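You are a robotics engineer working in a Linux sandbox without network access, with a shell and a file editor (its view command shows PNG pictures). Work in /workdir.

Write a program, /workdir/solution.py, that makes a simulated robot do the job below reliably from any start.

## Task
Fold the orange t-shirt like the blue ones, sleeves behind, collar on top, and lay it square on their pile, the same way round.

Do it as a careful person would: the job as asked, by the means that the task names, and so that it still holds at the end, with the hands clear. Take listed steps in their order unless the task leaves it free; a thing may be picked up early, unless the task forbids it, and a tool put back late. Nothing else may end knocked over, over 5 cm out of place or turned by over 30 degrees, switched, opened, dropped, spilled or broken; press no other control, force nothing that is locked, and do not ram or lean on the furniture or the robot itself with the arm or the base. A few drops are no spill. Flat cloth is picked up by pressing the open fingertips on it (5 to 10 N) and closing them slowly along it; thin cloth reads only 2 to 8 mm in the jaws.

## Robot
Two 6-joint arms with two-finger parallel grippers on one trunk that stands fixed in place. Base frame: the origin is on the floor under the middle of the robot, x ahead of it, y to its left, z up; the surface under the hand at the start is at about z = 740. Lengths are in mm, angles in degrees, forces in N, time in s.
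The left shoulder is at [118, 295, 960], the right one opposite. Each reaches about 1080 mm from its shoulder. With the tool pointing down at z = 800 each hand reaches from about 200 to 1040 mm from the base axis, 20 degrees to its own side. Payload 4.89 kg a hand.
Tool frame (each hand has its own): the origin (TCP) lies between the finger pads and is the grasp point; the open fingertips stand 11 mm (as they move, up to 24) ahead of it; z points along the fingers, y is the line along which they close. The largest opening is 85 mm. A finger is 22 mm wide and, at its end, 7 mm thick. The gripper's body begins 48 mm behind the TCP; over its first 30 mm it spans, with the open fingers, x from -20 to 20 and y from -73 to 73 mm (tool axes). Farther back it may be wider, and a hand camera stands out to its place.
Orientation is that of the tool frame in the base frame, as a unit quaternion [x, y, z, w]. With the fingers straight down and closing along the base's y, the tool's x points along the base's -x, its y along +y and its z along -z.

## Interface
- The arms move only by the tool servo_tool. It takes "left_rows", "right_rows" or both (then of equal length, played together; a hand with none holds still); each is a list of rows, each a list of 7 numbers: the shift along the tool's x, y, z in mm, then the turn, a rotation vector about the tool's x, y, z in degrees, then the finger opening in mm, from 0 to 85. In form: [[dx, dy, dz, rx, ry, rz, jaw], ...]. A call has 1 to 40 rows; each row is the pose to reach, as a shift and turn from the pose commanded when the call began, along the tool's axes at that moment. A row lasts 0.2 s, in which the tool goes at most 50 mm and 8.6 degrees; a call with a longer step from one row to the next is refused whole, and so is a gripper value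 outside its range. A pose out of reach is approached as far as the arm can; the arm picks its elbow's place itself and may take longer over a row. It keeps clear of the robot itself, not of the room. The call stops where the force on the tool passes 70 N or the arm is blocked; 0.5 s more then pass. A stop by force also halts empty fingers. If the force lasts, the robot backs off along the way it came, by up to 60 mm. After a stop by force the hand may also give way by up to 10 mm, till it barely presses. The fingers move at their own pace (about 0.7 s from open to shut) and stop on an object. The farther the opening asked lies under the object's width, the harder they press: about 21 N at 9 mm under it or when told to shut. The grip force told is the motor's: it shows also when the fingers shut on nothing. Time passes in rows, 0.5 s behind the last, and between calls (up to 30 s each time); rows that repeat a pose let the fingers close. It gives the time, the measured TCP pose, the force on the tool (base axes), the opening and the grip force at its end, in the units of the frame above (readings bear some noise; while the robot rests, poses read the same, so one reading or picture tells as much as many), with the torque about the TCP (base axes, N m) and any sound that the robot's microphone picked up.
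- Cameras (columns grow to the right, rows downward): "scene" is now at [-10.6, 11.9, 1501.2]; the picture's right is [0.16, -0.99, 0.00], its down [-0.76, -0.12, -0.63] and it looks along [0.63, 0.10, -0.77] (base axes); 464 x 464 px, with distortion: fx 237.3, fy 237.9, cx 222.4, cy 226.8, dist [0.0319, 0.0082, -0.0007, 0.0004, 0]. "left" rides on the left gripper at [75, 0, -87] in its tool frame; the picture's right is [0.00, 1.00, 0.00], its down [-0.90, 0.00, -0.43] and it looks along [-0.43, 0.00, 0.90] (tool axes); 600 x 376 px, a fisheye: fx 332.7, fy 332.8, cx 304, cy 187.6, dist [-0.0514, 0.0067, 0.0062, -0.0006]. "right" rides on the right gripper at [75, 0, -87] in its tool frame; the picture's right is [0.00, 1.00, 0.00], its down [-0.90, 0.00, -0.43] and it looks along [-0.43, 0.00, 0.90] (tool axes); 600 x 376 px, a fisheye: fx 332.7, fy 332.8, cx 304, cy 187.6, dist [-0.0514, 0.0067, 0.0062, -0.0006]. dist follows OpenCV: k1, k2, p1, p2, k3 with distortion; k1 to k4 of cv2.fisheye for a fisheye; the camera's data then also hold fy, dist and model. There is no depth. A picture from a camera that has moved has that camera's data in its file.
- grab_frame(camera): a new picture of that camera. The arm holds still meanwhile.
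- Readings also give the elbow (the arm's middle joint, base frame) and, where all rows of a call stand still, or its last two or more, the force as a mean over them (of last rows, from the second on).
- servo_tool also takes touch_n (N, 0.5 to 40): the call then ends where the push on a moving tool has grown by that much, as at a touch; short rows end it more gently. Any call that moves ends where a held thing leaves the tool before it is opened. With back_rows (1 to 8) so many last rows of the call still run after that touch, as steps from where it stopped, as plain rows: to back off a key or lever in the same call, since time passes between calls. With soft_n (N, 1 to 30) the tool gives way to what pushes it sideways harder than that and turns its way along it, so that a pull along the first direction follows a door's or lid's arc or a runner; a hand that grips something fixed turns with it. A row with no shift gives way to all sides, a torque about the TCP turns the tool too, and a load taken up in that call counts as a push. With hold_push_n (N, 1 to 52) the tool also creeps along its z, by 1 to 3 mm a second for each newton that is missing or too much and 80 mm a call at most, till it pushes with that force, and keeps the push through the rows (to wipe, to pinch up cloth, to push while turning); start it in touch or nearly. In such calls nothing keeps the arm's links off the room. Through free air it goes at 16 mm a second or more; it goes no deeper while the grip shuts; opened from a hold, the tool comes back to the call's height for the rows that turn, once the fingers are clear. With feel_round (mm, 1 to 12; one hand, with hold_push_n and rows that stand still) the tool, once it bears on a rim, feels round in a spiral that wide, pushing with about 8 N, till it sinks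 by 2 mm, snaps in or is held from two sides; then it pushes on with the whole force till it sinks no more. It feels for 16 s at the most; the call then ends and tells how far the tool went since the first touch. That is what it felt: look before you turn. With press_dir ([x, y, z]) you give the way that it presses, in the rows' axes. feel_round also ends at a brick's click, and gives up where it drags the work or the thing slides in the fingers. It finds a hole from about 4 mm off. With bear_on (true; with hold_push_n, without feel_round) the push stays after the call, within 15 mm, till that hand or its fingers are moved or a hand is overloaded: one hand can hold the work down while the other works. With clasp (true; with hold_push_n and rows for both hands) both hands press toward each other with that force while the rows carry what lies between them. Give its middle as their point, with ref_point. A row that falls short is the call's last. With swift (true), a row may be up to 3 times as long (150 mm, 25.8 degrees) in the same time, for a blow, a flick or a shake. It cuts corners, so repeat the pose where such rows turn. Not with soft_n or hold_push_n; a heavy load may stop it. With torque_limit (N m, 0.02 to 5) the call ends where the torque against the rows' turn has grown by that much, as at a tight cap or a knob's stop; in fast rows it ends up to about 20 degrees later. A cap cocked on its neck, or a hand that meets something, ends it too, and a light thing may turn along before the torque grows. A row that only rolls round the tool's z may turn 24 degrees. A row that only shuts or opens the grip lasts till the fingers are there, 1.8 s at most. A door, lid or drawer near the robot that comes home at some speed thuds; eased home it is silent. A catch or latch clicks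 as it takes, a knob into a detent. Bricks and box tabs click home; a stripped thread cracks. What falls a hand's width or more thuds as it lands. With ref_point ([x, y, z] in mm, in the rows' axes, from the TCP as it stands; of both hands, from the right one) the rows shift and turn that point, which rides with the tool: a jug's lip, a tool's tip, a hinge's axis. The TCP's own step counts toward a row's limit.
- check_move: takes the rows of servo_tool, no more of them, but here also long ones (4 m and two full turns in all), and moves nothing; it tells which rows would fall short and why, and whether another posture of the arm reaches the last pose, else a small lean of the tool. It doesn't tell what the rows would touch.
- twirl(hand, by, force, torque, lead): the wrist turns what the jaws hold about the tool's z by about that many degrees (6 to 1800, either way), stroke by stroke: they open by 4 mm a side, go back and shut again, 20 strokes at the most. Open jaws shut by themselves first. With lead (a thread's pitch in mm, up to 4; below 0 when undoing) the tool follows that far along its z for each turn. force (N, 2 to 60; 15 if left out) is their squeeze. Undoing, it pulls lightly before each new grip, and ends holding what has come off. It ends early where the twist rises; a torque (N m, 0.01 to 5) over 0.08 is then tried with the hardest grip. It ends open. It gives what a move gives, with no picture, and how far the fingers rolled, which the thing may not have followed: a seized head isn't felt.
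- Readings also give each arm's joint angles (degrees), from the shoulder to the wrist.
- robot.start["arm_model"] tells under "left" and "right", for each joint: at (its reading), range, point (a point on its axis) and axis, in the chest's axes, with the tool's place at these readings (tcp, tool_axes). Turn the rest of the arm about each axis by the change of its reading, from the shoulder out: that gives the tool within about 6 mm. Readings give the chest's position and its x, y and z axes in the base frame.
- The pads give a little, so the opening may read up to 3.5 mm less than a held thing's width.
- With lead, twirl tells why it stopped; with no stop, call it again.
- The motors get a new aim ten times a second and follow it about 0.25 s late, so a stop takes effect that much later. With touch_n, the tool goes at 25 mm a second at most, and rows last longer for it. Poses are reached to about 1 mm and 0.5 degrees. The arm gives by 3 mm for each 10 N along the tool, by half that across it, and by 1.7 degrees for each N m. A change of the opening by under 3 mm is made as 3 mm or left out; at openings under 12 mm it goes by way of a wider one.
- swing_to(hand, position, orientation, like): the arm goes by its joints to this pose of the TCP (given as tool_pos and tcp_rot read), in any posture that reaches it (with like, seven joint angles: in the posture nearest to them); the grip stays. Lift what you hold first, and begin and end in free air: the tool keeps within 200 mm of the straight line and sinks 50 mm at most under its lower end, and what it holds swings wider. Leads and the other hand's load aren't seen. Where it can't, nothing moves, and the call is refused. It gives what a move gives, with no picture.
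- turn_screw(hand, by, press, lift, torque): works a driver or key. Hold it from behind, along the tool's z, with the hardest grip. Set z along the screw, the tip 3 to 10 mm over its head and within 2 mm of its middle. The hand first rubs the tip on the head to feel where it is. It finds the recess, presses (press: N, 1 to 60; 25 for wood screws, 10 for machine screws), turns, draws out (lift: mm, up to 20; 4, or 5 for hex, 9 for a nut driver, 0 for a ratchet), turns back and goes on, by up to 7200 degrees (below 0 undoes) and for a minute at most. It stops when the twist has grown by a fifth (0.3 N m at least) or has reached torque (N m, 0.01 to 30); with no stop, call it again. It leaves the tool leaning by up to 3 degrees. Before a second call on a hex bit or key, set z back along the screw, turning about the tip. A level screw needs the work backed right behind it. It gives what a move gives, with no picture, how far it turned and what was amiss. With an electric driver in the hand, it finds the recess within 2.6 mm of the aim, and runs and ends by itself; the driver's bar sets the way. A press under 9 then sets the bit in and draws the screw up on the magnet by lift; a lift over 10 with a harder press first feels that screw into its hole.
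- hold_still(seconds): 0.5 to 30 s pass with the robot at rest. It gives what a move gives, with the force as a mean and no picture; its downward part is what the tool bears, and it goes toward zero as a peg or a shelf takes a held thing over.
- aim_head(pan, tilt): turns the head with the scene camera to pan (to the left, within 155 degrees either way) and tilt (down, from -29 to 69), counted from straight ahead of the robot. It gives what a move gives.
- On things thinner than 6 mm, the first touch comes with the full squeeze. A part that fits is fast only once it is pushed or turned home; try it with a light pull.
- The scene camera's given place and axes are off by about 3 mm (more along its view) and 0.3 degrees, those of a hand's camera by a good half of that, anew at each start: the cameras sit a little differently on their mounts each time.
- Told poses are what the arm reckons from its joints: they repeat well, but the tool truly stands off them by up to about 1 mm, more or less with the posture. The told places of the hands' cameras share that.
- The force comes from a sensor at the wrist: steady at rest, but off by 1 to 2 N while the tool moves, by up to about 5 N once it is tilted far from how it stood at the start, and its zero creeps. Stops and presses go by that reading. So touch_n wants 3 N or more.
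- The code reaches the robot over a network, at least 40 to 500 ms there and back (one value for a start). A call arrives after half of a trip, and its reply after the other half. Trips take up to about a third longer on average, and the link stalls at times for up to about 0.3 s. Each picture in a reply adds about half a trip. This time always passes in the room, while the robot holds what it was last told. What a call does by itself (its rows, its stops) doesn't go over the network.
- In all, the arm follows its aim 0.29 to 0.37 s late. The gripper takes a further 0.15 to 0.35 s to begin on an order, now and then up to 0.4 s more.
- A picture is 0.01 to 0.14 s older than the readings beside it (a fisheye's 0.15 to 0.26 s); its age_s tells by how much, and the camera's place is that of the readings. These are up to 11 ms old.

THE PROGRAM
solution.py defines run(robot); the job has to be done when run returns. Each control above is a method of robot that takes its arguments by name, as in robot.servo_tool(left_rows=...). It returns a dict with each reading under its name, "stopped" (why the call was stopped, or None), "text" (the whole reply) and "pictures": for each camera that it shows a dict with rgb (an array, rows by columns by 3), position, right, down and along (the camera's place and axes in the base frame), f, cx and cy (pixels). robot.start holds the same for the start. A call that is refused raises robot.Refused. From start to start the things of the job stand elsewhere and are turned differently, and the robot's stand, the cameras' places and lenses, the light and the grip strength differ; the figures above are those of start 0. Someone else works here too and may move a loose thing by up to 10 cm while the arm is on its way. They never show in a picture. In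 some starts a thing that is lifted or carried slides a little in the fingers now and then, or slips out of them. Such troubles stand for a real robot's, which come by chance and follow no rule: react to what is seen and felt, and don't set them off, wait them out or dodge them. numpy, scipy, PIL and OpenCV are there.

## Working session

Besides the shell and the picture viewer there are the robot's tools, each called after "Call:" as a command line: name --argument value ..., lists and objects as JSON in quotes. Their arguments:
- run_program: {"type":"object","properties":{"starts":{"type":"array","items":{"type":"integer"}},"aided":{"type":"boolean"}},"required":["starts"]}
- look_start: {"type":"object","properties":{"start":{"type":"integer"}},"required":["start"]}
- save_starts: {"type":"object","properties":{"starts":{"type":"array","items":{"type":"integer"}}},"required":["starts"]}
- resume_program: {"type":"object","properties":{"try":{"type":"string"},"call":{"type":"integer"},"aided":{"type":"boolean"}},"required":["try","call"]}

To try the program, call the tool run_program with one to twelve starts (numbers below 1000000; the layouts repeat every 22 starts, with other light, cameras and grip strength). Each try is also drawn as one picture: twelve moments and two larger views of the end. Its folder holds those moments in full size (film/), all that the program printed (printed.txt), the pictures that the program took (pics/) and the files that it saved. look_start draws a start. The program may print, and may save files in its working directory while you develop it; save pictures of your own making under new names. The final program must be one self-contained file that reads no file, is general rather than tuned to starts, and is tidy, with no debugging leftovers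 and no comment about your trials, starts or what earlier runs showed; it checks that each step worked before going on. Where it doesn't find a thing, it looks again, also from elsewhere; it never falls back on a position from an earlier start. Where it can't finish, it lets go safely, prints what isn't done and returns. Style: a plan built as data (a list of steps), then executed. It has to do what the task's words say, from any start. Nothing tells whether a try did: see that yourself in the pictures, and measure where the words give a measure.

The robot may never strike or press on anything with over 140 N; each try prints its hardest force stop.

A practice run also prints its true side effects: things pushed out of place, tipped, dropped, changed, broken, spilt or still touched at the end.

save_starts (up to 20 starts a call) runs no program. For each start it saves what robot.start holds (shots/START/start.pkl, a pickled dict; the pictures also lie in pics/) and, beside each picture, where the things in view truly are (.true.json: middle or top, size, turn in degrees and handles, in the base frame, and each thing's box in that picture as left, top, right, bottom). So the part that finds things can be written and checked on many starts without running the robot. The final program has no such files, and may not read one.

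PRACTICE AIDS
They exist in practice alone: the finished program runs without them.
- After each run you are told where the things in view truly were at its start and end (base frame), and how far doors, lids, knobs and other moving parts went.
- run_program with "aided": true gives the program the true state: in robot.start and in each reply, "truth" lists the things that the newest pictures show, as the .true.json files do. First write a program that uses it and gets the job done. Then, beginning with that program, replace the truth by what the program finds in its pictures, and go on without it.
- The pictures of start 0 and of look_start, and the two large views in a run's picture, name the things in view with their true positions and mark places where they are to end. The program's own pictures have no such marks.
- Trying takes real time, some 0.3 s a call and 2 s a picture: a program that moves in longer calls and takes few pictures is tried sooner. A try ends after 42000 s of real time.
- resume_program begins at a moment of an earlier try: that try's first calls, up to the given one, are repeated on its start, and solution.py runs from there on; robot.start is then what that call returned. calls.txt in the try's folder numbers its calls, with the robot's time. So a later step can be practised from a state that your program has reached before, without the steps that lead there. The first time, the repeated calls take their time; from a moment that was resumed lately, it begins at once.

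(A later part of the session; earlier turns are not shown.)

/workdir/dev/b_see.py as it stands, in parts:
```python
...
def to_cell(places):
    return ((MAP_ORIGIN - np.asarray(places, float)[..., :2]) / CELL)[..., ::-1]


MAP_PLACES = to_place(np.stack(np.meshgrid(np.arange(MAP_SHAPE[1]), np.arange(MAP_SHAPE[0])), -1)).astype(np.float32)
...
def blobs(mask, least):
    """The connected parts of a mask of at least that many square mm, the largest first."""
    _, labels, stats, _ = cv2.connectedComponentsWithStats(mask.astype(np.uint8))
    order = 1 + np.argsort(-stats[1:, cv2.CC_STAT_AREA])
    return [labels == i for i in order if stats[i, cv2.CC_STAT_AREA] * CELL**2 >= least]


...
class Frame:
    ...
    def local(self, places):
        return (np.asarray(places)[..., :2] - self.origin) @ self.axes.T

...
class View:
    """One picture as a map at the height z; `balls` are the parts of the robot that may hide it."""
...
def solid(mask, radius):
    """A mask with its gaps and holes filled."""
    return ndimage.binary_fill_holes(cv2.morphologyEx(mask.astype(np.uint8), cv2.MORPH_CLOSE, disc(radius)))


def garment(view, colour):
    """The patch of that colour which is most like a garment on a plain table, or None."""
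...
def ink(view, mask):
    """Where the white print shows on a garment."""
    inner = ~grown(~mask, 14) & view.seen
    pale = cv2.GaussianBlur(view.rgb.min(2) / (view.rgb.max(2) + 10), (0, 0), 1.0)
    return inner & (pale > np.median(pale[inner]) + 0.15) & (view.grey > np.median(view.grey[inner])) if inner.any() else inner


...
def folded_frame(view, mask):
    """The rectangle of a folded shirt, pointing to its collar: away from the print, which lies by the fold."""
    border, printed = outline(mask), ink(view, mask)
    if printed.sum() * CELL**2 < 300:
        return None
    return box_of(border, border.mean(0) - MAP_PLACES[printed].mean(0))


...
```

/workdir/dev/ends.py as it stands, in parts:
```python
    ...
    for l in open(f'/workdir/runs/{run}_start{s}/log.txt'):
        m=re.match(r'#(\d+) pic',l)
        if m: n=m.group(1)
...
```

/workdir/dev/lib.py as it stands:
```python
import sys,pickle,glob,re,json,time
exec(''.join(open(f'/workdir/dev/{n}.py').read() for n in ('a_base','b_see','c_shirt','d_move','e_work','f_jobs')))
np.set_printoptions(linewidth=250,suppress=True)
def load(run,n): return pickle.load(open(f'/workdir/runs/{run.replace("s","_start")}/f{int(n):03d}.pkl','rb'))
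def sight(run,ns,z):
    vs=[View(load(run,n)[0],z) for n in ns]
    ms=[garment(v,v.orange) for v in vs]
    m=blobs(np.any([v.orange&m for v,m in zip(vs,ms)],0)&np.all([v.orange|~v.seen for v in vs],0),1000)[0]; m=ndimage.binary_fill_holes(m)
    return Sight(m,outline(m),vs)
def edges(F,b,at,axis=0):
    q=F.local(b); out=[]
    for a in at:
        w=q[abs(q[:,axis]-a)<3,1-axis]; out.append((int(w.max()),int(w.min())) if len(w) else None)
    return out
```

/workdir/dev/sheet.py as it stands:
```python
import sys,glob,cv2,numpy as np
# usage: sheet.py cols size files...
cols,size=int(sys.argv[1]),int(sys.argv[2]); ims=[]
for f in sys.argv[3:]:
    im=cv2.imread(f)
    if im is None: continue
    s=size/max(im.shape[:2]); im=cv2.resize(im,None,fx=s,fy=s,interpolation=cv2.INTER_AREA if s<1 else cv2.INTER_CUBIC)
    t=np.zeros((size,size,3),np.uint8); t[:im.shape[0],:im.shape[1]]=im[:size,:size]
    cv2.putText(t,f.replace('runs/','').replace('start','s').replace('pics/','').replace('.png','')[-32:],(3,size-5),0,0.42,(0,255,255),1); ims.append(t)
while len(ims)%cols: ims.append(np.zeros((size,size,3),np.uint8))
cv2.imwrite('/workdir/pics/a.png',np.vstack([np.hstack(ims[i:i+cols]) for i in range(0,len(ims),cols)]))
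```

View /workdir/pics/b.png

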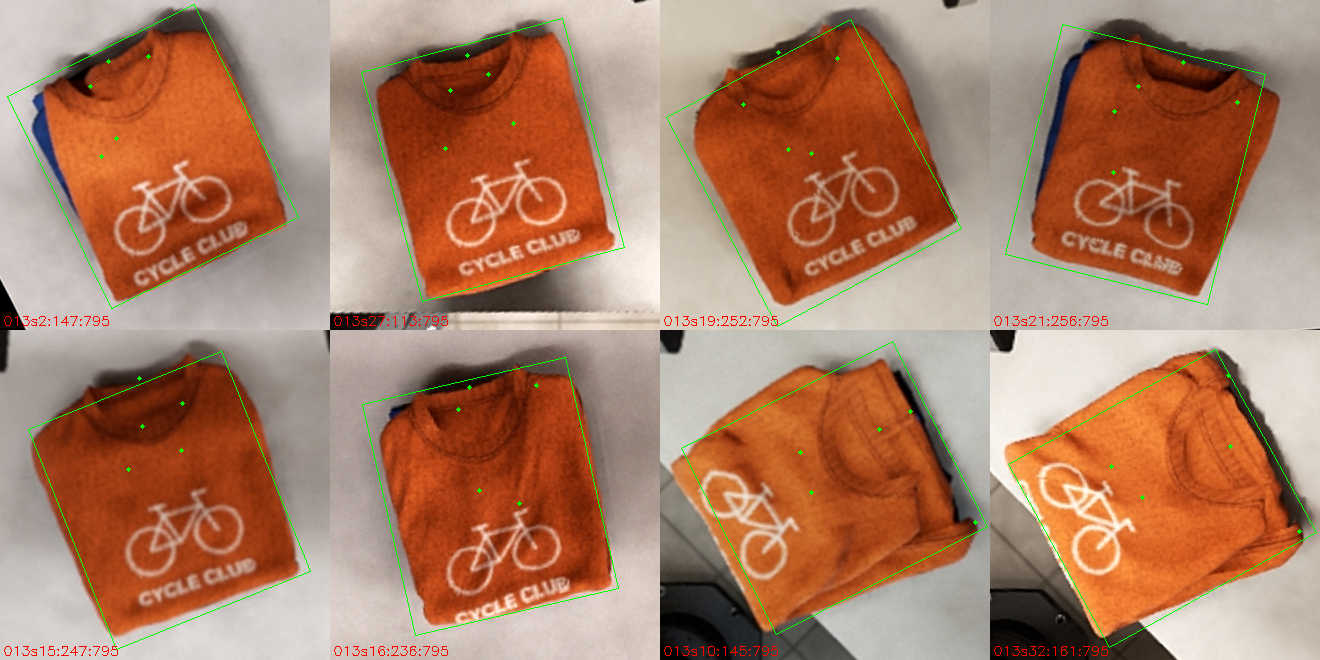

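View /workdir/pics/a.png

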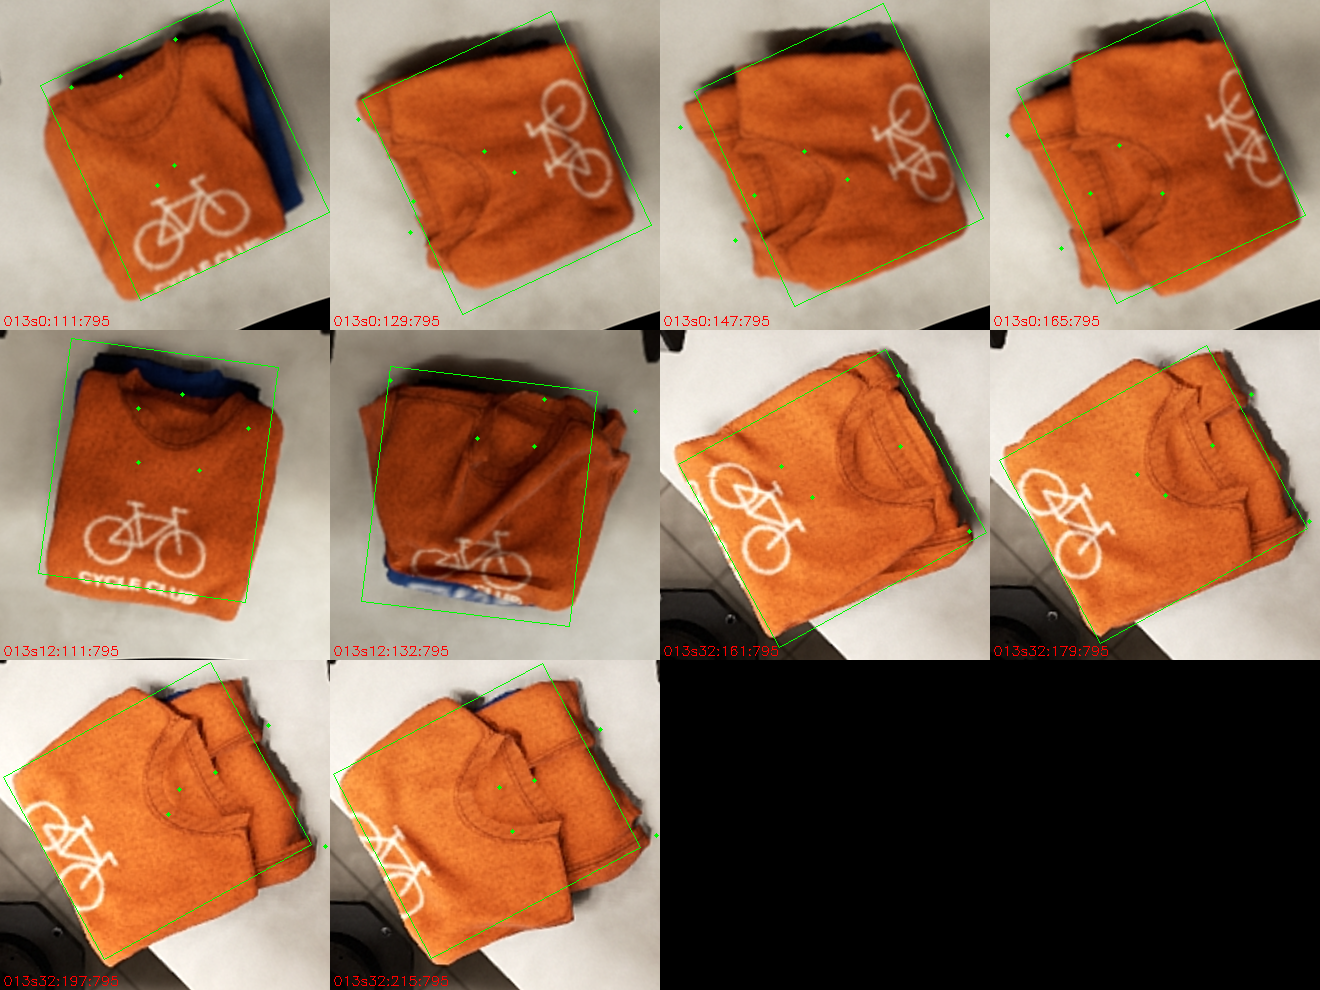

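```bash
cd /workdir && grep -v "truth\|pic " runs/013_start32/log.txt | grep -A17 -m1 "push" | cut -c1-210; echo; grep -v "truth\|pic " runs/013_start2/log.txt | grep -A4 "push" | cut -c1-150; echo; grep -v "truth\|pic " runs/013_start3/log.txt | grep -B9 -A3 -m1 "cannot reach" | cut -c1-200
```

```text
   push right [ 607. -676.  739.  -63.  -11.   22.   85.] [ 545. -552.  849.  -63.  -11.   22.   85.]
#106 3156s t=251.8 n=3 l[360,340,1164] F[-0.1,-0.3,0.3] w85.3 r[614,-684,872] F[0.3,0.9,0.8] w85.3 
#107 3158s t=253.9 n=1 r[612,-685,831] F[-0.1,0.9,0.7] w85.3 
#108 3222s t=261.3 n=11 r[576,-614,764] F[0.1,0.9,0.8] w85.3 stopped in row 9 (right hand): the force on the tool changed by as much as was asked; the commanded pose now l
#109 3223s t=263.1 n=4 r[591,-646,875] F[0.2,0.4,0.4] w85.3 
#110 3225s t=264.9 n=3 l[360,340,1164] F[0.1,-0.4,0.1] w85.3 r[535,-445,1133] F[1.1,0.6,0.3] w85.3 
#113 3229s t=268.1 n=1 l[360,340,1164] F[0.4,-0.4,0.2] w85.3 r[562,-500,1134] F[1.3,0.8,-0.8] w85.3 
   drawn [-44.  88.] [-18.  40.] -0.8 [230. 211.]
   SETBACK the pile is beyond the reach of one hand
#116 3232s t=271.6 n=1 l[360,340,1164] F[0.1,-0.3,0.2] w85.3 r[562,-496,1133] F[1.2,0.7,-0.3] w85.3 
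   push right [ 588. -637.  739.  -64.  -11.   22.   85.] [ 546. -551.  849.  -64.  -11.   22.   85.]
#119 3237s t=275.6 n=3 l[360,340,1164] F[-0.1,0.3,0.0] w85.3 r[591,-646,870] F[0.1,0.5,1.8] w85.3 
#120 3238s t=276.9 n=1 r[593,-646,831] F[0.2,-0.5,0.9] w85.3 
#121 3324s t=284.5 n=9 r[552,-563,765] F[3.5,-5.1,9.7] w86.7 
#122 3327s t=286.0 n=4 r[565,-592,819] F[0.4,-0.2,0.0] w85.3 stopped in row 3 (right hand): the held thing left the tool; the commanded pose is now the measured one
   SETBACK row 1 steps farther than a row can; nothing moved
#123 3329s t=287.6 n=1 r[565,-592,819] F[-0.1,0.2,0.3] w85.3 
#124 3330s t=289.4 n=4 r[574,-608,940] F[0.1,0.2,0.7] w85.3 

   push right [ 853. -610.  736.  -66.   -5.   11.   85.] [ 813. -518.  846.  -66.   -5.   11.   85.]
#121 4365s t=296.9 n=3 l[360,340,1164] F[0.4,0.4,0.5] w85.1 r[854,-615,869] F[0.2,-0.3,0.7] w85.1 
#122 4366s t=298.3 n=1 r[855,-615,828] F[0.6,-1.0,0.7] w85.1 
#123 4377s t=306.2 n=10 r[814,-523,760] F[1.1,-1.5,0.5] w85.1 
#124 4379s t=308.1 n=4 r[829,-554,869] F[0.4,-0.5,-0.2] w85.1 
--
   push right [ 704. -277.  739.  -66.   10.  -23.   85.] [ 744. -365.  849.  -66.   10.  -23.   85.]
#148 5292s t=353.9 n=3 l[360,341,1164] F[0.0,0.7,0.3] w85.1 r[701,-267,872] F[-1.1,0.6,0.9] w84.7 
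#149 5293s t=355.3 n=1 r[699,-267,830] F[-1.5,0.9,1.9] w84.7 
#150 5341s t=363.1 n=9 r[739,-353,763] F[-3.3,5.3,7.3] w85.7 
#151 5343s t=365.0 n=4 r[724,-323,870] F[-1.1,0.9,0.6] w84.7 

   unmoved 0 0
   unmoved 0 0
#44 1037s t=69.3 n=4 l[577,288,766] F[-1.0,1.2,8.4] w32.0 r[848,-162,764] F[-1.8,0.0,4.5] w32.3 
#45 1172s t=75.3 n=2 l[577,287,767] F[-0.9,0.0,4.5] w4.5 r[848,-162,765] F[-1.7,0.1,8.5] w2.9 
#46 1261s t=79.4 n=12 l[491,281,1154] F[0.3,0.1,-0.3] w3.8 r[493,-158,1153] F[0.2,0.4,-0.1] w2.9 
#47 1282s t=80.5 n=1 l[492,298,1154] F[-0.2,-0.2,-0.4] w3.8 r[492,-176,1154] F[0.1,1.0,0.1] w2.9 
#48 1309s t=81.5 n=1 l[492,316,1154] F[0.2,-0.2,0.0] w3.8 r[492,-193,1154] F[-0.3,0.6,-0.7] w2.9 
#49 1336s t=82.6 n=1 l[492,333,1154] F[-0.4,-1.0,-0.2] w3.8 r[492,-211,1154] F[0.0,0.7,-0.2] w2.9 
   gap 545 0.8
   SETBACK the hands cannot reach to carry the shirt
#50 1435s t=86.2 n=14 l[772,379,848] F[0.3,0.4,-0.3] w3.8 r[772,-166,848] F[0.6,0.4,0.0] w2.9 
#51 1482s t=87.9 n=1 l[772,379,848] F[0.3,0.4,-0.2] w40.0 
#52 1525s t=89.5 n=4 l[773,379,973] F[0.0,0.3,-0.6] w40.0 
```

```bash
cd /workdir && grep -v "truth" runs/013_start19/log.txt | grep -B8 -m1 "has been moved" | cut -c1-200; echo; grep -v "truth" runs/013_start0/log.txt | grep -B5 "SETBACK.*\(left the tool\|no cloth\)" | grep -v "pic \|unmoved" | cut -c1-150; python3 dev/sheet.py 5 270 runs/013_start10/s00[2-6]*.png runs/013_start32/s00[2-6]*.png runs/013_start19/s00[3-5]*.png $(ls runs/013_start0/s*open.png | tail -1) $(ls runs/013_start3/s*open.png | tail -1)
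```

```text
#93 2853s t=216.4 n=4 l[440,234,1263] F[-0.2,-0.2,0.1] w84.8 r[438,-19,1264] F[0.5,-0.2,0.0] w85.3 
#95 pic left
#96 pic right
   side [[102, 100, 99, 95, 97, 93, 86], [-101, -100, -99, -99, -93, -91, -88]]
   cost 22.7 [('l', [2.0, -0.0, -0.0], [2.0, -14.0, -26.0]), ('r', [2.0, 15.0, 0.0], [2.0, 25.0, -11.0])]
#97 2860s t=222.2 n=6 l[744,-132,870] F[0.0,-0.6,-0.7] w36.5 r[603,-131,875] F[0.3,-0.2,-0.3] w35.9 
#99 pic left
   unmoved 0 888
   SETBACK the shirt has been moved

#174 5729s t=331.2 n=2 l[696,-153,772] F[0.6,-0.4,0.2] w0.0 
#175 5755s t=333.0 n=2 l[696,-152,786] F[0.5,-0.6,-0.3] w40.0 
#176 5782s t=334.4 n=3 l[696,-151,776] F[-6.0,6.6,27.6] w45.2 
#177 5814s t=336.6 n=2 l[696,-152,770] F[0.4,0.1,-0.9] w0.0 
#178 5843s t=338.4 n=2 l[697,-153,786] F[-0.1,-0.3,0.2] w40.0 
   SETBACK the fingers caught no cloth
--
#228 7280s t=446.9 n=4 l[815,464,763] F[0.5,0.5,2.3] w34.4 r[513,355,766] F[-0.8,0.2,4.1] w34.0 
#229 7296s t=448.7 n=2 l[814,464,764] F[-2.0,-0.3,11.0] w0.0 r[514,355,766] F[0.2,-0.4,7.1] w2.9 
#230 7314s t=450.5 n=2 l[815,465,786] F[0.2,-0.4,-0.5] w34.0 
#231 7328s t=451.9 n=3 l[815,464,763] F[1.3,0.4,2.3] w34.0 
#232 7346s t=453.7 n=2 l[815,464,764] F[-0.1,0.0,2.7] w0.0 stopped in row 2 (left hand): the held thing left the tool; the commanded pose is now the m
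   SETBACK a move stopped short: stopped in row 2 (left hand): the held thing left the tool; the commanded pose is now the measured one
--
#246 7457s t=487.6 n=4 l[815,468,763] F[0.6,0.3,-0.2] w33.7 r[518,357,765] F[-2.0,0.0,6.8] w34.4 
#247 7472s t=489.4 n=2 l[815,468,764] F[-1.4,-0.1,8.9] w0.0 r[519,357,767] F[0.7,-0.6,8.4] w3.2 
#248 7489s t=491.1 n=2 l[815,467,786] F[0.6,0.2,-0.7] w34.0 
#249 7509s t=493.4 n=3 l[815,467,763] F[0.8,0.3,0.6] w34.0 
#250 7531s t=495.8 n=2 l[815,466,764] F[0.9,0.2,0.5] w0.0 stopped in row 2 (left hand): the held thing left the tool; the commanded pose is now the me
   SETBACK a move stopped short: stopped in row 2 (left hand): the held thing left the tool; the commanded pose is now the measured one
--
#264 7638s t=530.2 n=4 l[815,466,763] F[0.1,-0.3,2.4] w34.0 r[519,360,767] F[-0.8,0.5,5.2] w34.0 
#265 7655s t=532.3 n=2 l[816,467,764] F[0.3,0.4,0.9] w0.0 r[519,360,769] F[-0.3,0.7,2.4] w3.2 stopped in row 2 (left hand): the held thing left the to
   SETBACK a move stopped short: stopped in row 2 (left hand): the held thing left the tool; the commanded pose is now the measured one
--
#279 7869s t=569.8 n=2 l[814,462,764] F[-0.6,-0.5,8.4] w0.0 r[518,362,768] F[0.3,-0.2,6.4] w3.2 
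#280 7910s t=571.6 n=2 l[813,462,787] F[0.8,-0.9,-0.8] w34.0 
#281 7941s t=573.0 n=3 l[813,463,763] F[-0.9,-0.7,1.6] w34.0 
#282 8069s t=579.0 n=2 l[814,462,764] F[-1.4,-1.1,10.3] w0.7 
#283 8106s t=580.7 n=2 l[814,462,786] F[-0.2,-0.1,-1.3] w34.4 
   SETBACK the fingers caught no cloth
```

View /workdir/pics/a.png

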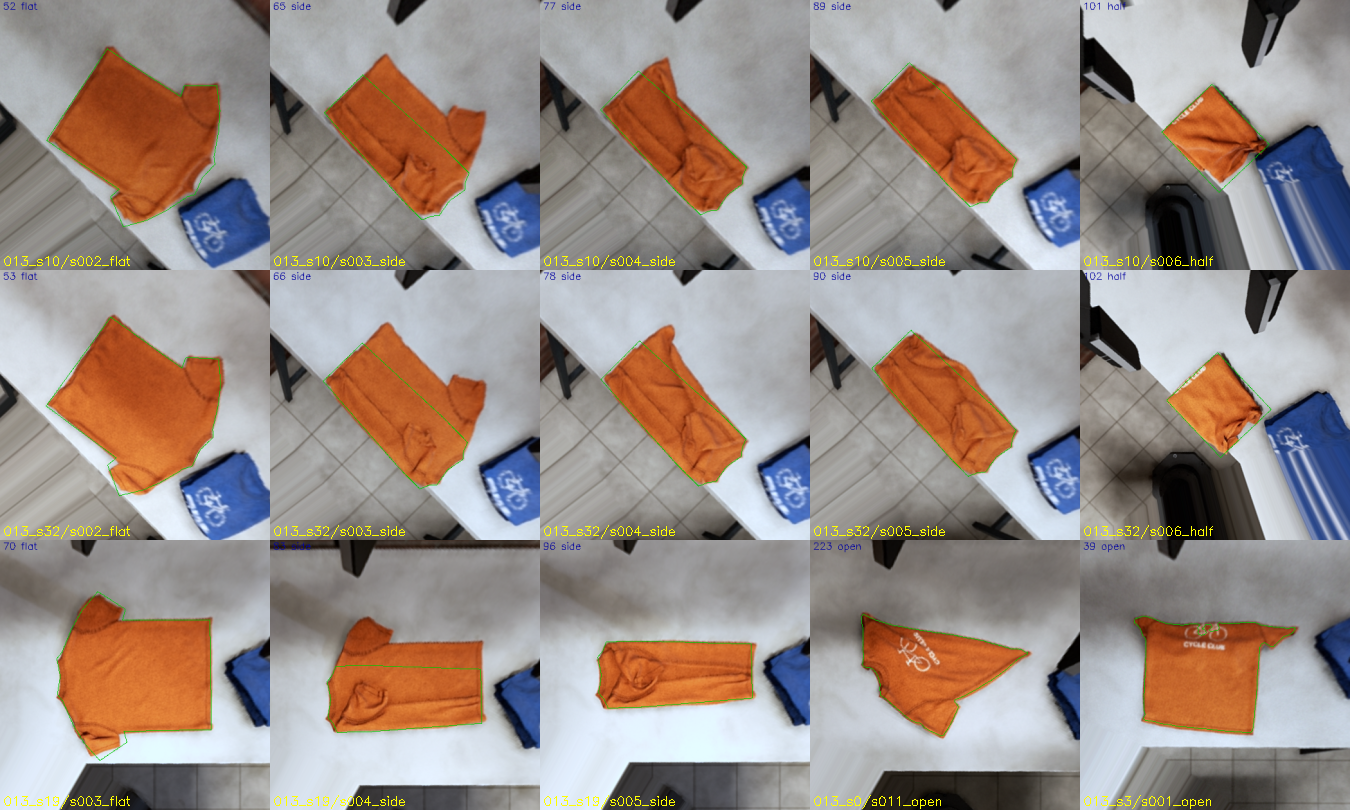

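```bash
cd /workdir && grep -B8 "^#228 " runs/013_start0/log.txt | grep "pic\|^#" | cut -c1-100; python3 - <<'E'
exec(open('/workdir/dev/lib.py').read())
out=[]
for run,n,c in (('013s19',99,(744,-132)),('013s0',226,(815,464))):
    v=View(load(run,n)[0],744); im=np.clip(v.rgb,0,255).astype('u1'); k=to_cell(c)
    a=cv2.resize(cv2.getRectSubPix(im,(100,100),tuple(map(float,k))),(400,400),interpolation=cv2.INTER_CUBIC); cv2.circle(a,(200,200),3,(0,0,255),-1)
    w=cv2.resize(cv2.getRectSubPix(np.clip(v.warmth*350,0,255).astype('u1'),(100,100),tuple(map(float,k))),(400,400)); w=np.dstack([w]*3); w[(w[...,0]>99)&(w[...,0]<105)]=(255,0,0)
    out+=[a,w] if n==99 else [a]
cv2.imwrite('pics/a.png',np.hstack(out)[...,::-1])
E
grep -h unmoved runs/01[123]*/log.txt | awk '{if($2+$3>60)print $2,$3}' | sort -n | tr '\n' ';'; grep -h unmoved runs/01[123]*/log.txt | wc -l
```

```text
#224 7263s t=442.6 n=6 l[814,465,875] F[-0.1,-0.8,0.4] w34.4 r[512,354,874] F[-0.7,0.4,-0.2] w34.0 
#226 pic left
#227 pic right
#228 7280s t=446.9 n=4 l[815,464,763] F[0.5,0.5,2.3] w34.4 r[513,355,766] F[-0.8,0.2,4.1] w34.0 
0 112;0 124;0 156;0 164;0 204;0 208;0 240;0 692;0 76;0 768;0 888;0 92;0 944;0 988;4 324;68 0;72 0;80 0;80 0;116 0;124 0;220 0;260 0;280 0;564
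```

View /workdir/pics/a.png

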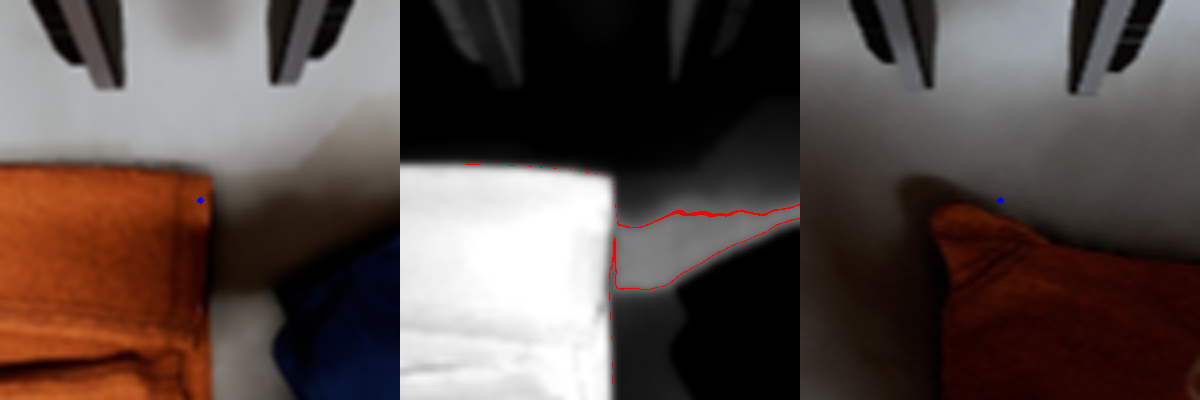

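```bash
cd /workdir && grep -v "pic \|unmoved" runs/013_start32/log.txt | grep -B14 -m1 "packet" | uniq | cut -c1-170; a=""; for s in 10 32 16 27; do n=$(grep -B3 "packet \[" runs/013_start$s/log.txt | grep -o "^#[0-9]* pic" | tail -1 | tr -dc 0-9); a="$a 013s$s:$n:752"; done; python3 dev/zoom.py 3 400 540 013s10:88:746 013s32:89:746 013s19:95:746 && cp pics/a.png pics/b.png; python3 dev/zoom.py 4 300 340 $a; python3 -c "
import cv2,numpy as np
cv2.imwrite('pics/a.png',np.vstack([cv2.imread('pics/b.png'),cv2.imread('pics/a.png')]))"
```

```text
     truth [[876, 31, 750], [892, -16, 761], [621, -191, 755], [646, -226, 757]] [568.0, -307.0, 742.0] 0.52 773.0
   side [[100, 105, 108, 116, 112, 96, 87], [-102, -104, -102, -103, -101, -98, -83]]
   cost 39.4 [('l', [-46.0, 10.0, -11.0], [-46.0, 29.0, 7.0]), ('r', [4.0, 15.0, 1.0], [4.0, 7.0, 28.0])]
#91 2797s t=223.3 n=6 l[849,59,875] F[1.0,-0.5,-1.1] w36.5 r[936,-47,873] F[-0.6,0.0,0.3] w36.0 
     truth [[876, 31, 750], [892, -16, 761], [621, -191, 755], [646, -226, 757]] [568.0, -307.0, 742.0] 0.52 773.0
#95 2817s t=227.6 n=4 l[849,59,769] F[0.9,-1.0,5.8] w36.5 r[938,-46,766] F[0.2,0.7,3.2] w36.5 
#96 2883s t=230.5 n=2 l[849,59,770] F[1.8,-1.1,5.8] w2.3 r[939,-46,767] F[-0.9,-0.7,6.9] w3.5 
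#97 3003s t=235.4 n=19 l[518,-252,786] F[2.2,-1.4,-1.2] w2.3 r[626,-354,785] F[0.4,0.3,1.1] w3.5 
#98 3065s t=237.4 n=1 l[517,-252,786] F[2.2,-1.5,-1.2] w21.2 r[627,-354,785] F[-0.3,0.3,1.3] w21.5 
#99 3139s t=239.4 n=5 l[496,-257,906] F[1.9,-1.5,-1.7] w21.2 r[622,-375,905] F[-0.8,0.3,0.6] w21.5 
#100 3147s t=242.9 n=7 l[360,340,1164] F[0.2,-0.9,-0.1] w85.3 r[691,-218,1133] F[1.3,0.2,-0.1] w85.3 
     truth [[514, -313, 742], [575, -378, 742], [620, -189, 751], [645, -225, 757]] [567.0, -303.0, 742.0] 0.27 789.0
   packet [244. 217.] -0.6
```

View /workdir/pics/a.png

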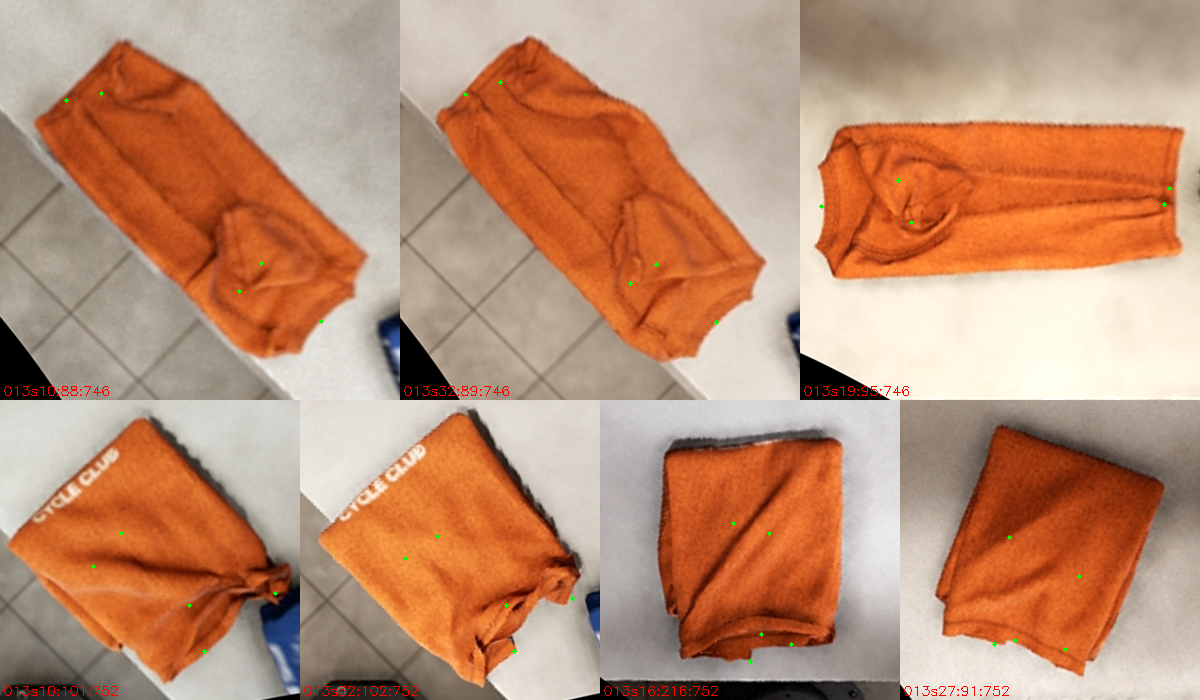

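```bash
cd /workdir && python3 dev/sheet.py 6 225 $(ls runs/013_start12/s*open.png | tail -5) $(ls runs/013_start2/s*open.png | head -1) $(ls runs/013_start15/s*open.png | tail -5) $(ls runs/013_start19/s*open.png | head -1) $(ls runs/013_start16/s*open.png | tail -5) $(ls runs/013_start21/s*open.png | head -1) $(ls runs/013_start7/s*open.png | tail -4) $(ls runs/013_start7/s*flat.png | tail -1); for s in 12 15 16 7; do grep "shoulder\|gap" runs/013_start$s/log.txt | uniq | tail -12 | sed 's/shoulder//; s/  */ /g' | tr '\n' '|'; echo; done
```

```text
 gap 494 2.3| 2.3 0.0 [ 1. 1. 20. 7.]| gap 530 2.4| 6.9 0.0 [89. 6. 11. 2.]| gap 495 1.9| 5.9 0.0 [ 2. 6. 6. 18.]| gap 461 1.9| 6.1 0.035 [56. 13. 10. 3.]| gap 529 1.1| 8.5 0.0 [113. 13. 7. 8.]| gap 545 0.6| 7.6 0.0 [14. 3. 3. 2.]|
 gap 491 2.4| 2.2 0.0 [ 1. 1. 14. 15.]| gap 515 2.4| 10.0 0.186 [ 2. 13. 63. 33.]| gap 480 3.0| 10.8 0.0 [176. 87. 12. 6.]| gap 527 2.4| 10.7 0.072 [183. 89. 11. 1.]| gap 476 1.5| 5.5 0.029 [155. 61. 5. 3.]| gap 512 1.3| 2.1 0.0 [6. 6. 2. 1.]|
 gap 475 1.9| 1.6 0.0 [ 1. 1. 26. 26.]| gap 530 0.8| 7.0 0.011 [ 2. 15. 42. 141.]| gap 508 2.4| 11.6 0.068 [13. 10. 41. 14.]| gap 510 1.5| 5.9 0.0 [ 5. 3. 77. 169.]| gap 468 2.4| 11.1 0.034 [12. 4. 9. 20.]| gap 545 1.2| 2.1 0.0 [5. 3. 1. 0.]|
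 16.0 0.0 [167. 86. 23. 19.]| gap 480 2.1| 1.7 0.0 [1. 1. 4. 2.]| 18.7 0.0 [ 13. 14. 79. 162.]| gap 492 1.8| 3.9 0.0 [ 2. 3. 2. 38.]| gap 515 1.6| 5.2 0.0 [ 0. 12. 22. 117.]|
```

View /workdir/pics/a.png

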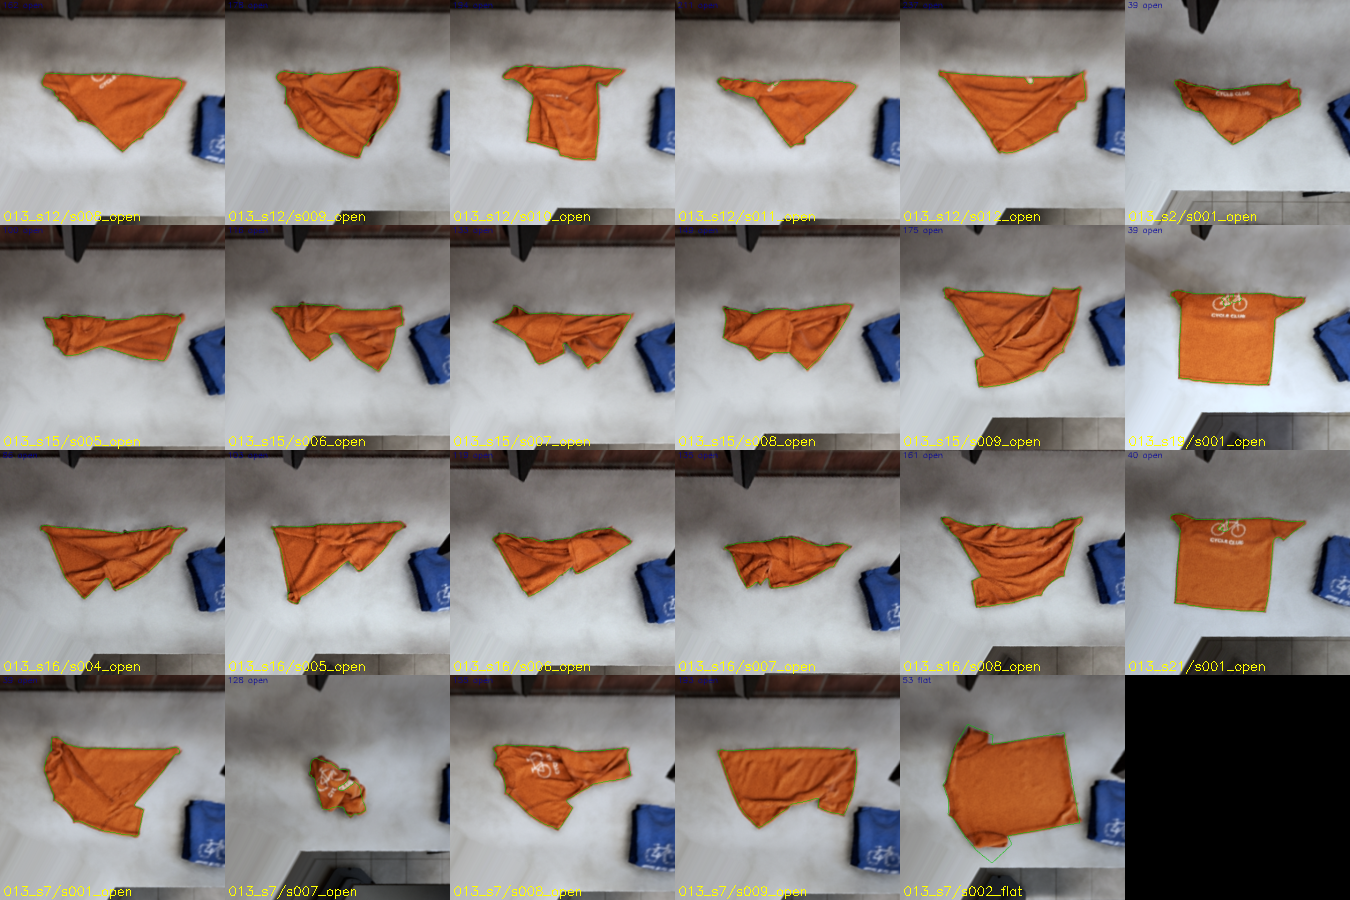

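```bash
cd /workdir && cat > /tmp/q.py <<'E'
exec(open('/workdir/dev/lib.py').read())
def place(v,m):
    F=folded_frame(v,m); q=F.local(MAP_PLACES[ink(v,m)]); lo,hi=np.percentile(q,(2,98),axis=0)
    return F,np.round([F.size[0]/2-hi[0],(lo[1]+hi[1])/2,hi[1]-lo[1]])
for d in sorted(glob.glob('runs/01[123]_*')):
    L=open(d+'/log.txt').read().split('\n'); run=d[5:].replace('_start','s'); n=None; ns=[]; top=None; pn=None; tz={}
    for l in L:
        m=re.match(r'#(\d+) pic',l)
        if m: n=int(m.group(1))
        if 'truth' in l: tz[n]=l.split()[-1]
        if ' table ' in l: top=float(l.split()[-1]); pn=n-3
        if 'END' in l and n not in ns: ns.append(n)
    if not ns: continue
    try:
        p,t=load(run,pn); v=View(p,top-10); B,b=place(v,garment(v,v.blue))
    except Exception as e: b=None
    out=[]
    for n in ns[:2]:
        p,t=load(run,n); v=View(p,top+14); F,o=place(v,garment(v,v.orange)); out.append((o.tolist(),F.size.round().tolist(),tz.get(n)))
    print(run,top,b,*out)
E
python3 /tmp/q.py
```

```text
011s12 767.0 None ([131.0, 0.0, 127.0], [246.0, 205.0], '822.0')
011s18 775.0 None ([134.0, 15.0, 125.0], [233.0, 225.0], '818.0')
011s2 775.0 None ([124.0, 12.0, 115.0], [237.0, 195.0], '833.0')
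011s21 775.0 None ([130.0, -3.0, 122.0], [243.0, 211.0], '815.0')
011s38 773.0 None ([158.0, -1.0, 95.0], [253.0, 183.0], '848.0') ([167.0, -3.0, 89.0], [246.0, 213.0], '825.0')
012s14 777.0 [142.   4. 120.] ([134.0, 8.0, 125.0], [236.0, 215.0], '819.0')
012s22 774.0 [141.   5. 120.] ([132.0, 3.0, 117.0], [235.0, 194.0], '818.0') ([132.0, -2.0, 115.0], [233.0, 212.0], '815.0')
012s23 769.0 [142.   5. 122.] ([129.0, 3.0, 109.0], [243.0, 173.0], '819.0')
012s24 770.0 [142.   3. 118.] ([135.0, 12.0, 120.0], [247.0, 198.0], '813.0') ([135.0, 12.0, 119.0], [248.0, 197.0], '813.0')
012s25 772.0 [143.   3. 117.] ([136.0, 12.0, 122.0], [247.0, 220.0], '818.0')
012s30 771.0 [142.   5. 122.] ([131.0, 6.0, 125.0], [243.0, 204.0], '817.0')
012s34 778.0 [142.   4. 120.] ([130.0, 5.0, 122.0], [249.0, 209.0], '819.0')
012s37 772.0 [142.   5. 122.] ([121.0, 6.0, 111.0], [230.0, 218.0], '814.0') ([136.0, -2.0, 144.0], [280.0, 200.0], '829.0')
012s6 771.0 [141.   4. 122.] ([127.0, -0.0, 124.0], [235.0, 218.0], '819.0')
013s0 770.0 [141.   5. 120.] ([145.0, 4.0, 124.0], [232.0, 218.0], '822.0') ([154.0, 13.0, 125.0], [231.0, 248.0], '818.0')Traceback (most recent call last):
  File "/tmp/q.py", line 19, in <module>
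    p,t=load(run,n); v=View(p,top+14); F,o=place(v,garment(v,v.orange)); out.append((o.tolist(),F.size.round().tolist(),tz.get(n)))
                                           ~~~~~^^^^^^^^^^^^^^^^^^^^^^^
  File "/tmp/q.py", line 3, in place
    F=folded_frame(v,m); q=F.local(MAP_PLACES[ink(v,m)]); lo,hi=np.percentile(q,(2,98),axis=0)
                           ^^^^^^^
AttributeError: 'NoneType' object has no attribute 'local'
```

```bash
cd /workdir && sed -i "s/runs\/01\[123\]_\*/runs\/013_*/; s/    F=folded_frame(v,m); q=/    F=folded_frame(v,m) or box_of(outline(m),np.array([1.,0])); print('noink',ink(v,m).sum(),end=' ') if ink(v,m).sum()<200 else 0; q=/; s/ink(v,m)\]); lo/ink(v,m)]); q=q if len(q) else np.zeros((1,2)); lo/" /tmp/q.py && python3 /tmp/q.py; python3 - <<'E'
exec(open('/workdir/dev/lib.py').read())
p,t=load('013s12',111); v=View(p,790); m=garment(v,v.orange); print(ink(v,m).sum())
p,t=load('013s12',132); v=View(p,790); m=garment(v,v.orange); print(ink(v,m).sum())
E
```

```text
013s0 770.0 [141.   5. 120.] ([145.0, 4.0, 124.0], [232.0, 218.0], '822.0') ([154.0, 13.0, 125.0], [231.0, 248.0], '818.0')
noink 10 noink 12 013s10 777.0 [142.   4. 120.] ([105.0, 40.0, 13.0], [242.0, 257.0], '818.0') ([170.0, 62.0, 4.0], [266.0, 255.0], '830.0')
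013s12 771.0 [142.   4. 122.] ([133.0, 9.0, 127.0], [240.0, 219.0], '821.0')
013s15 772.0 [142.   4. 121.] ([138.0, -1.0, 124.0], [253.0, 236.0], '815.0')
013s16 770.0 [143.   4. 120.] ([153.0, 8.0, 120.0], [247.0, 217.0], '822.0')
013s19 774.0 [141.   5. 120.] ([133.0, 1.0, 120.0], [246.0, 227.0], '818.0')
013s2 776.0 [142.   4. 119.] ([137.0, 13.0, 122.0], [240.0, 204.0], '822.0') ([138.0, 13.0, 122.0], [241.0, 204.0], '822.0')
013s21 775.0 [142.   4. 120.] ([133.0, 2.0, 125.0], [243.0, 213.0], '820.0')
013s27 778.0 [140.   5. 120.] ([131.0, -1.0, 124.0], [248.0, 203.0], '819.0')
noink 14 noink 20 013s32 773.0 [142.   4. 121.] ([136.0, 38.0, 5.0], [240.0, 246.0], '816.0') ([93.0, 61.0, 12.0], [249.0, 255.0], '816.0')
1342
645
```

```bash
cd /workdir && grep -B6 -m1 END runs/013_start32/log.txt | cut -c1-150; python3 - <<'E'
exec(open('/workdir/dev/lib.py').read())
p,t=load('013s32',161); v=View(p,787); m=garment(v,v.orange); print(m.sum()*4, ink(v,m).sum())
m2=blobs(solid(v.orange,4),5000)[0]; print(m2.sum()*4, ink(v,m2).sum(), MAP_PLACES[m].mean(0), MAP_PLACES[m2].mean(0))
pale=cv2.GaussianBlur(v.rgb.min(2) / (v.rgb.max(2) + 10), (0, 0), 1.0); print(np.percentile(pale[m2],(5,50,90,97,99)),np.percentile(v.warmth[m2],(1,5,10,50,90)), np.median(v.rgb[m2],0))
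E
```

```text
#157 4074s t=342.9 n=1 l[502,-309,814] F[-0.1,0.8,-1.8] w33.9 r[387,-367,813] F[1.8,0.9,-1.4] w33.6 
#158 4132s t=344.9 n=5 l[501,-279,922] F[0.9,0.8,-2.4] w33.9 r[372,-342,925] F[1.2,0.4,-1.7] w33.6 
#159 4134s t=347.7 n=8 l[357,336,1169] F[-0.2,-0.5,0.0] w85.3 r[540,-446,1132] F[0.5,0.5,0.1] w84.7 
#161 pic right
     truth [[619, -509, 788], [458, -582, 788], [525, -389, 790], [493, -421, 789]] [546.0, -511.0, 787.0] 0.31 816.0
   follow [0. 0.] 0.0
   END size [15. 30.] ends [[1.0, 19.0], [-14.0, -11.0]] turn -0.9 out 8 fill 0.94
48632 14
55936 1089 [ 501.0125  -450.26254] [ 496.6423  -437.43506]
[0.15424176 0.21426623 0.39535327 0.65590218 0.742749  ] [0.09605306 0.24484444 0.39943263 0.58686271 0.64175068] [209.94089  107.292145  46.809235]
```

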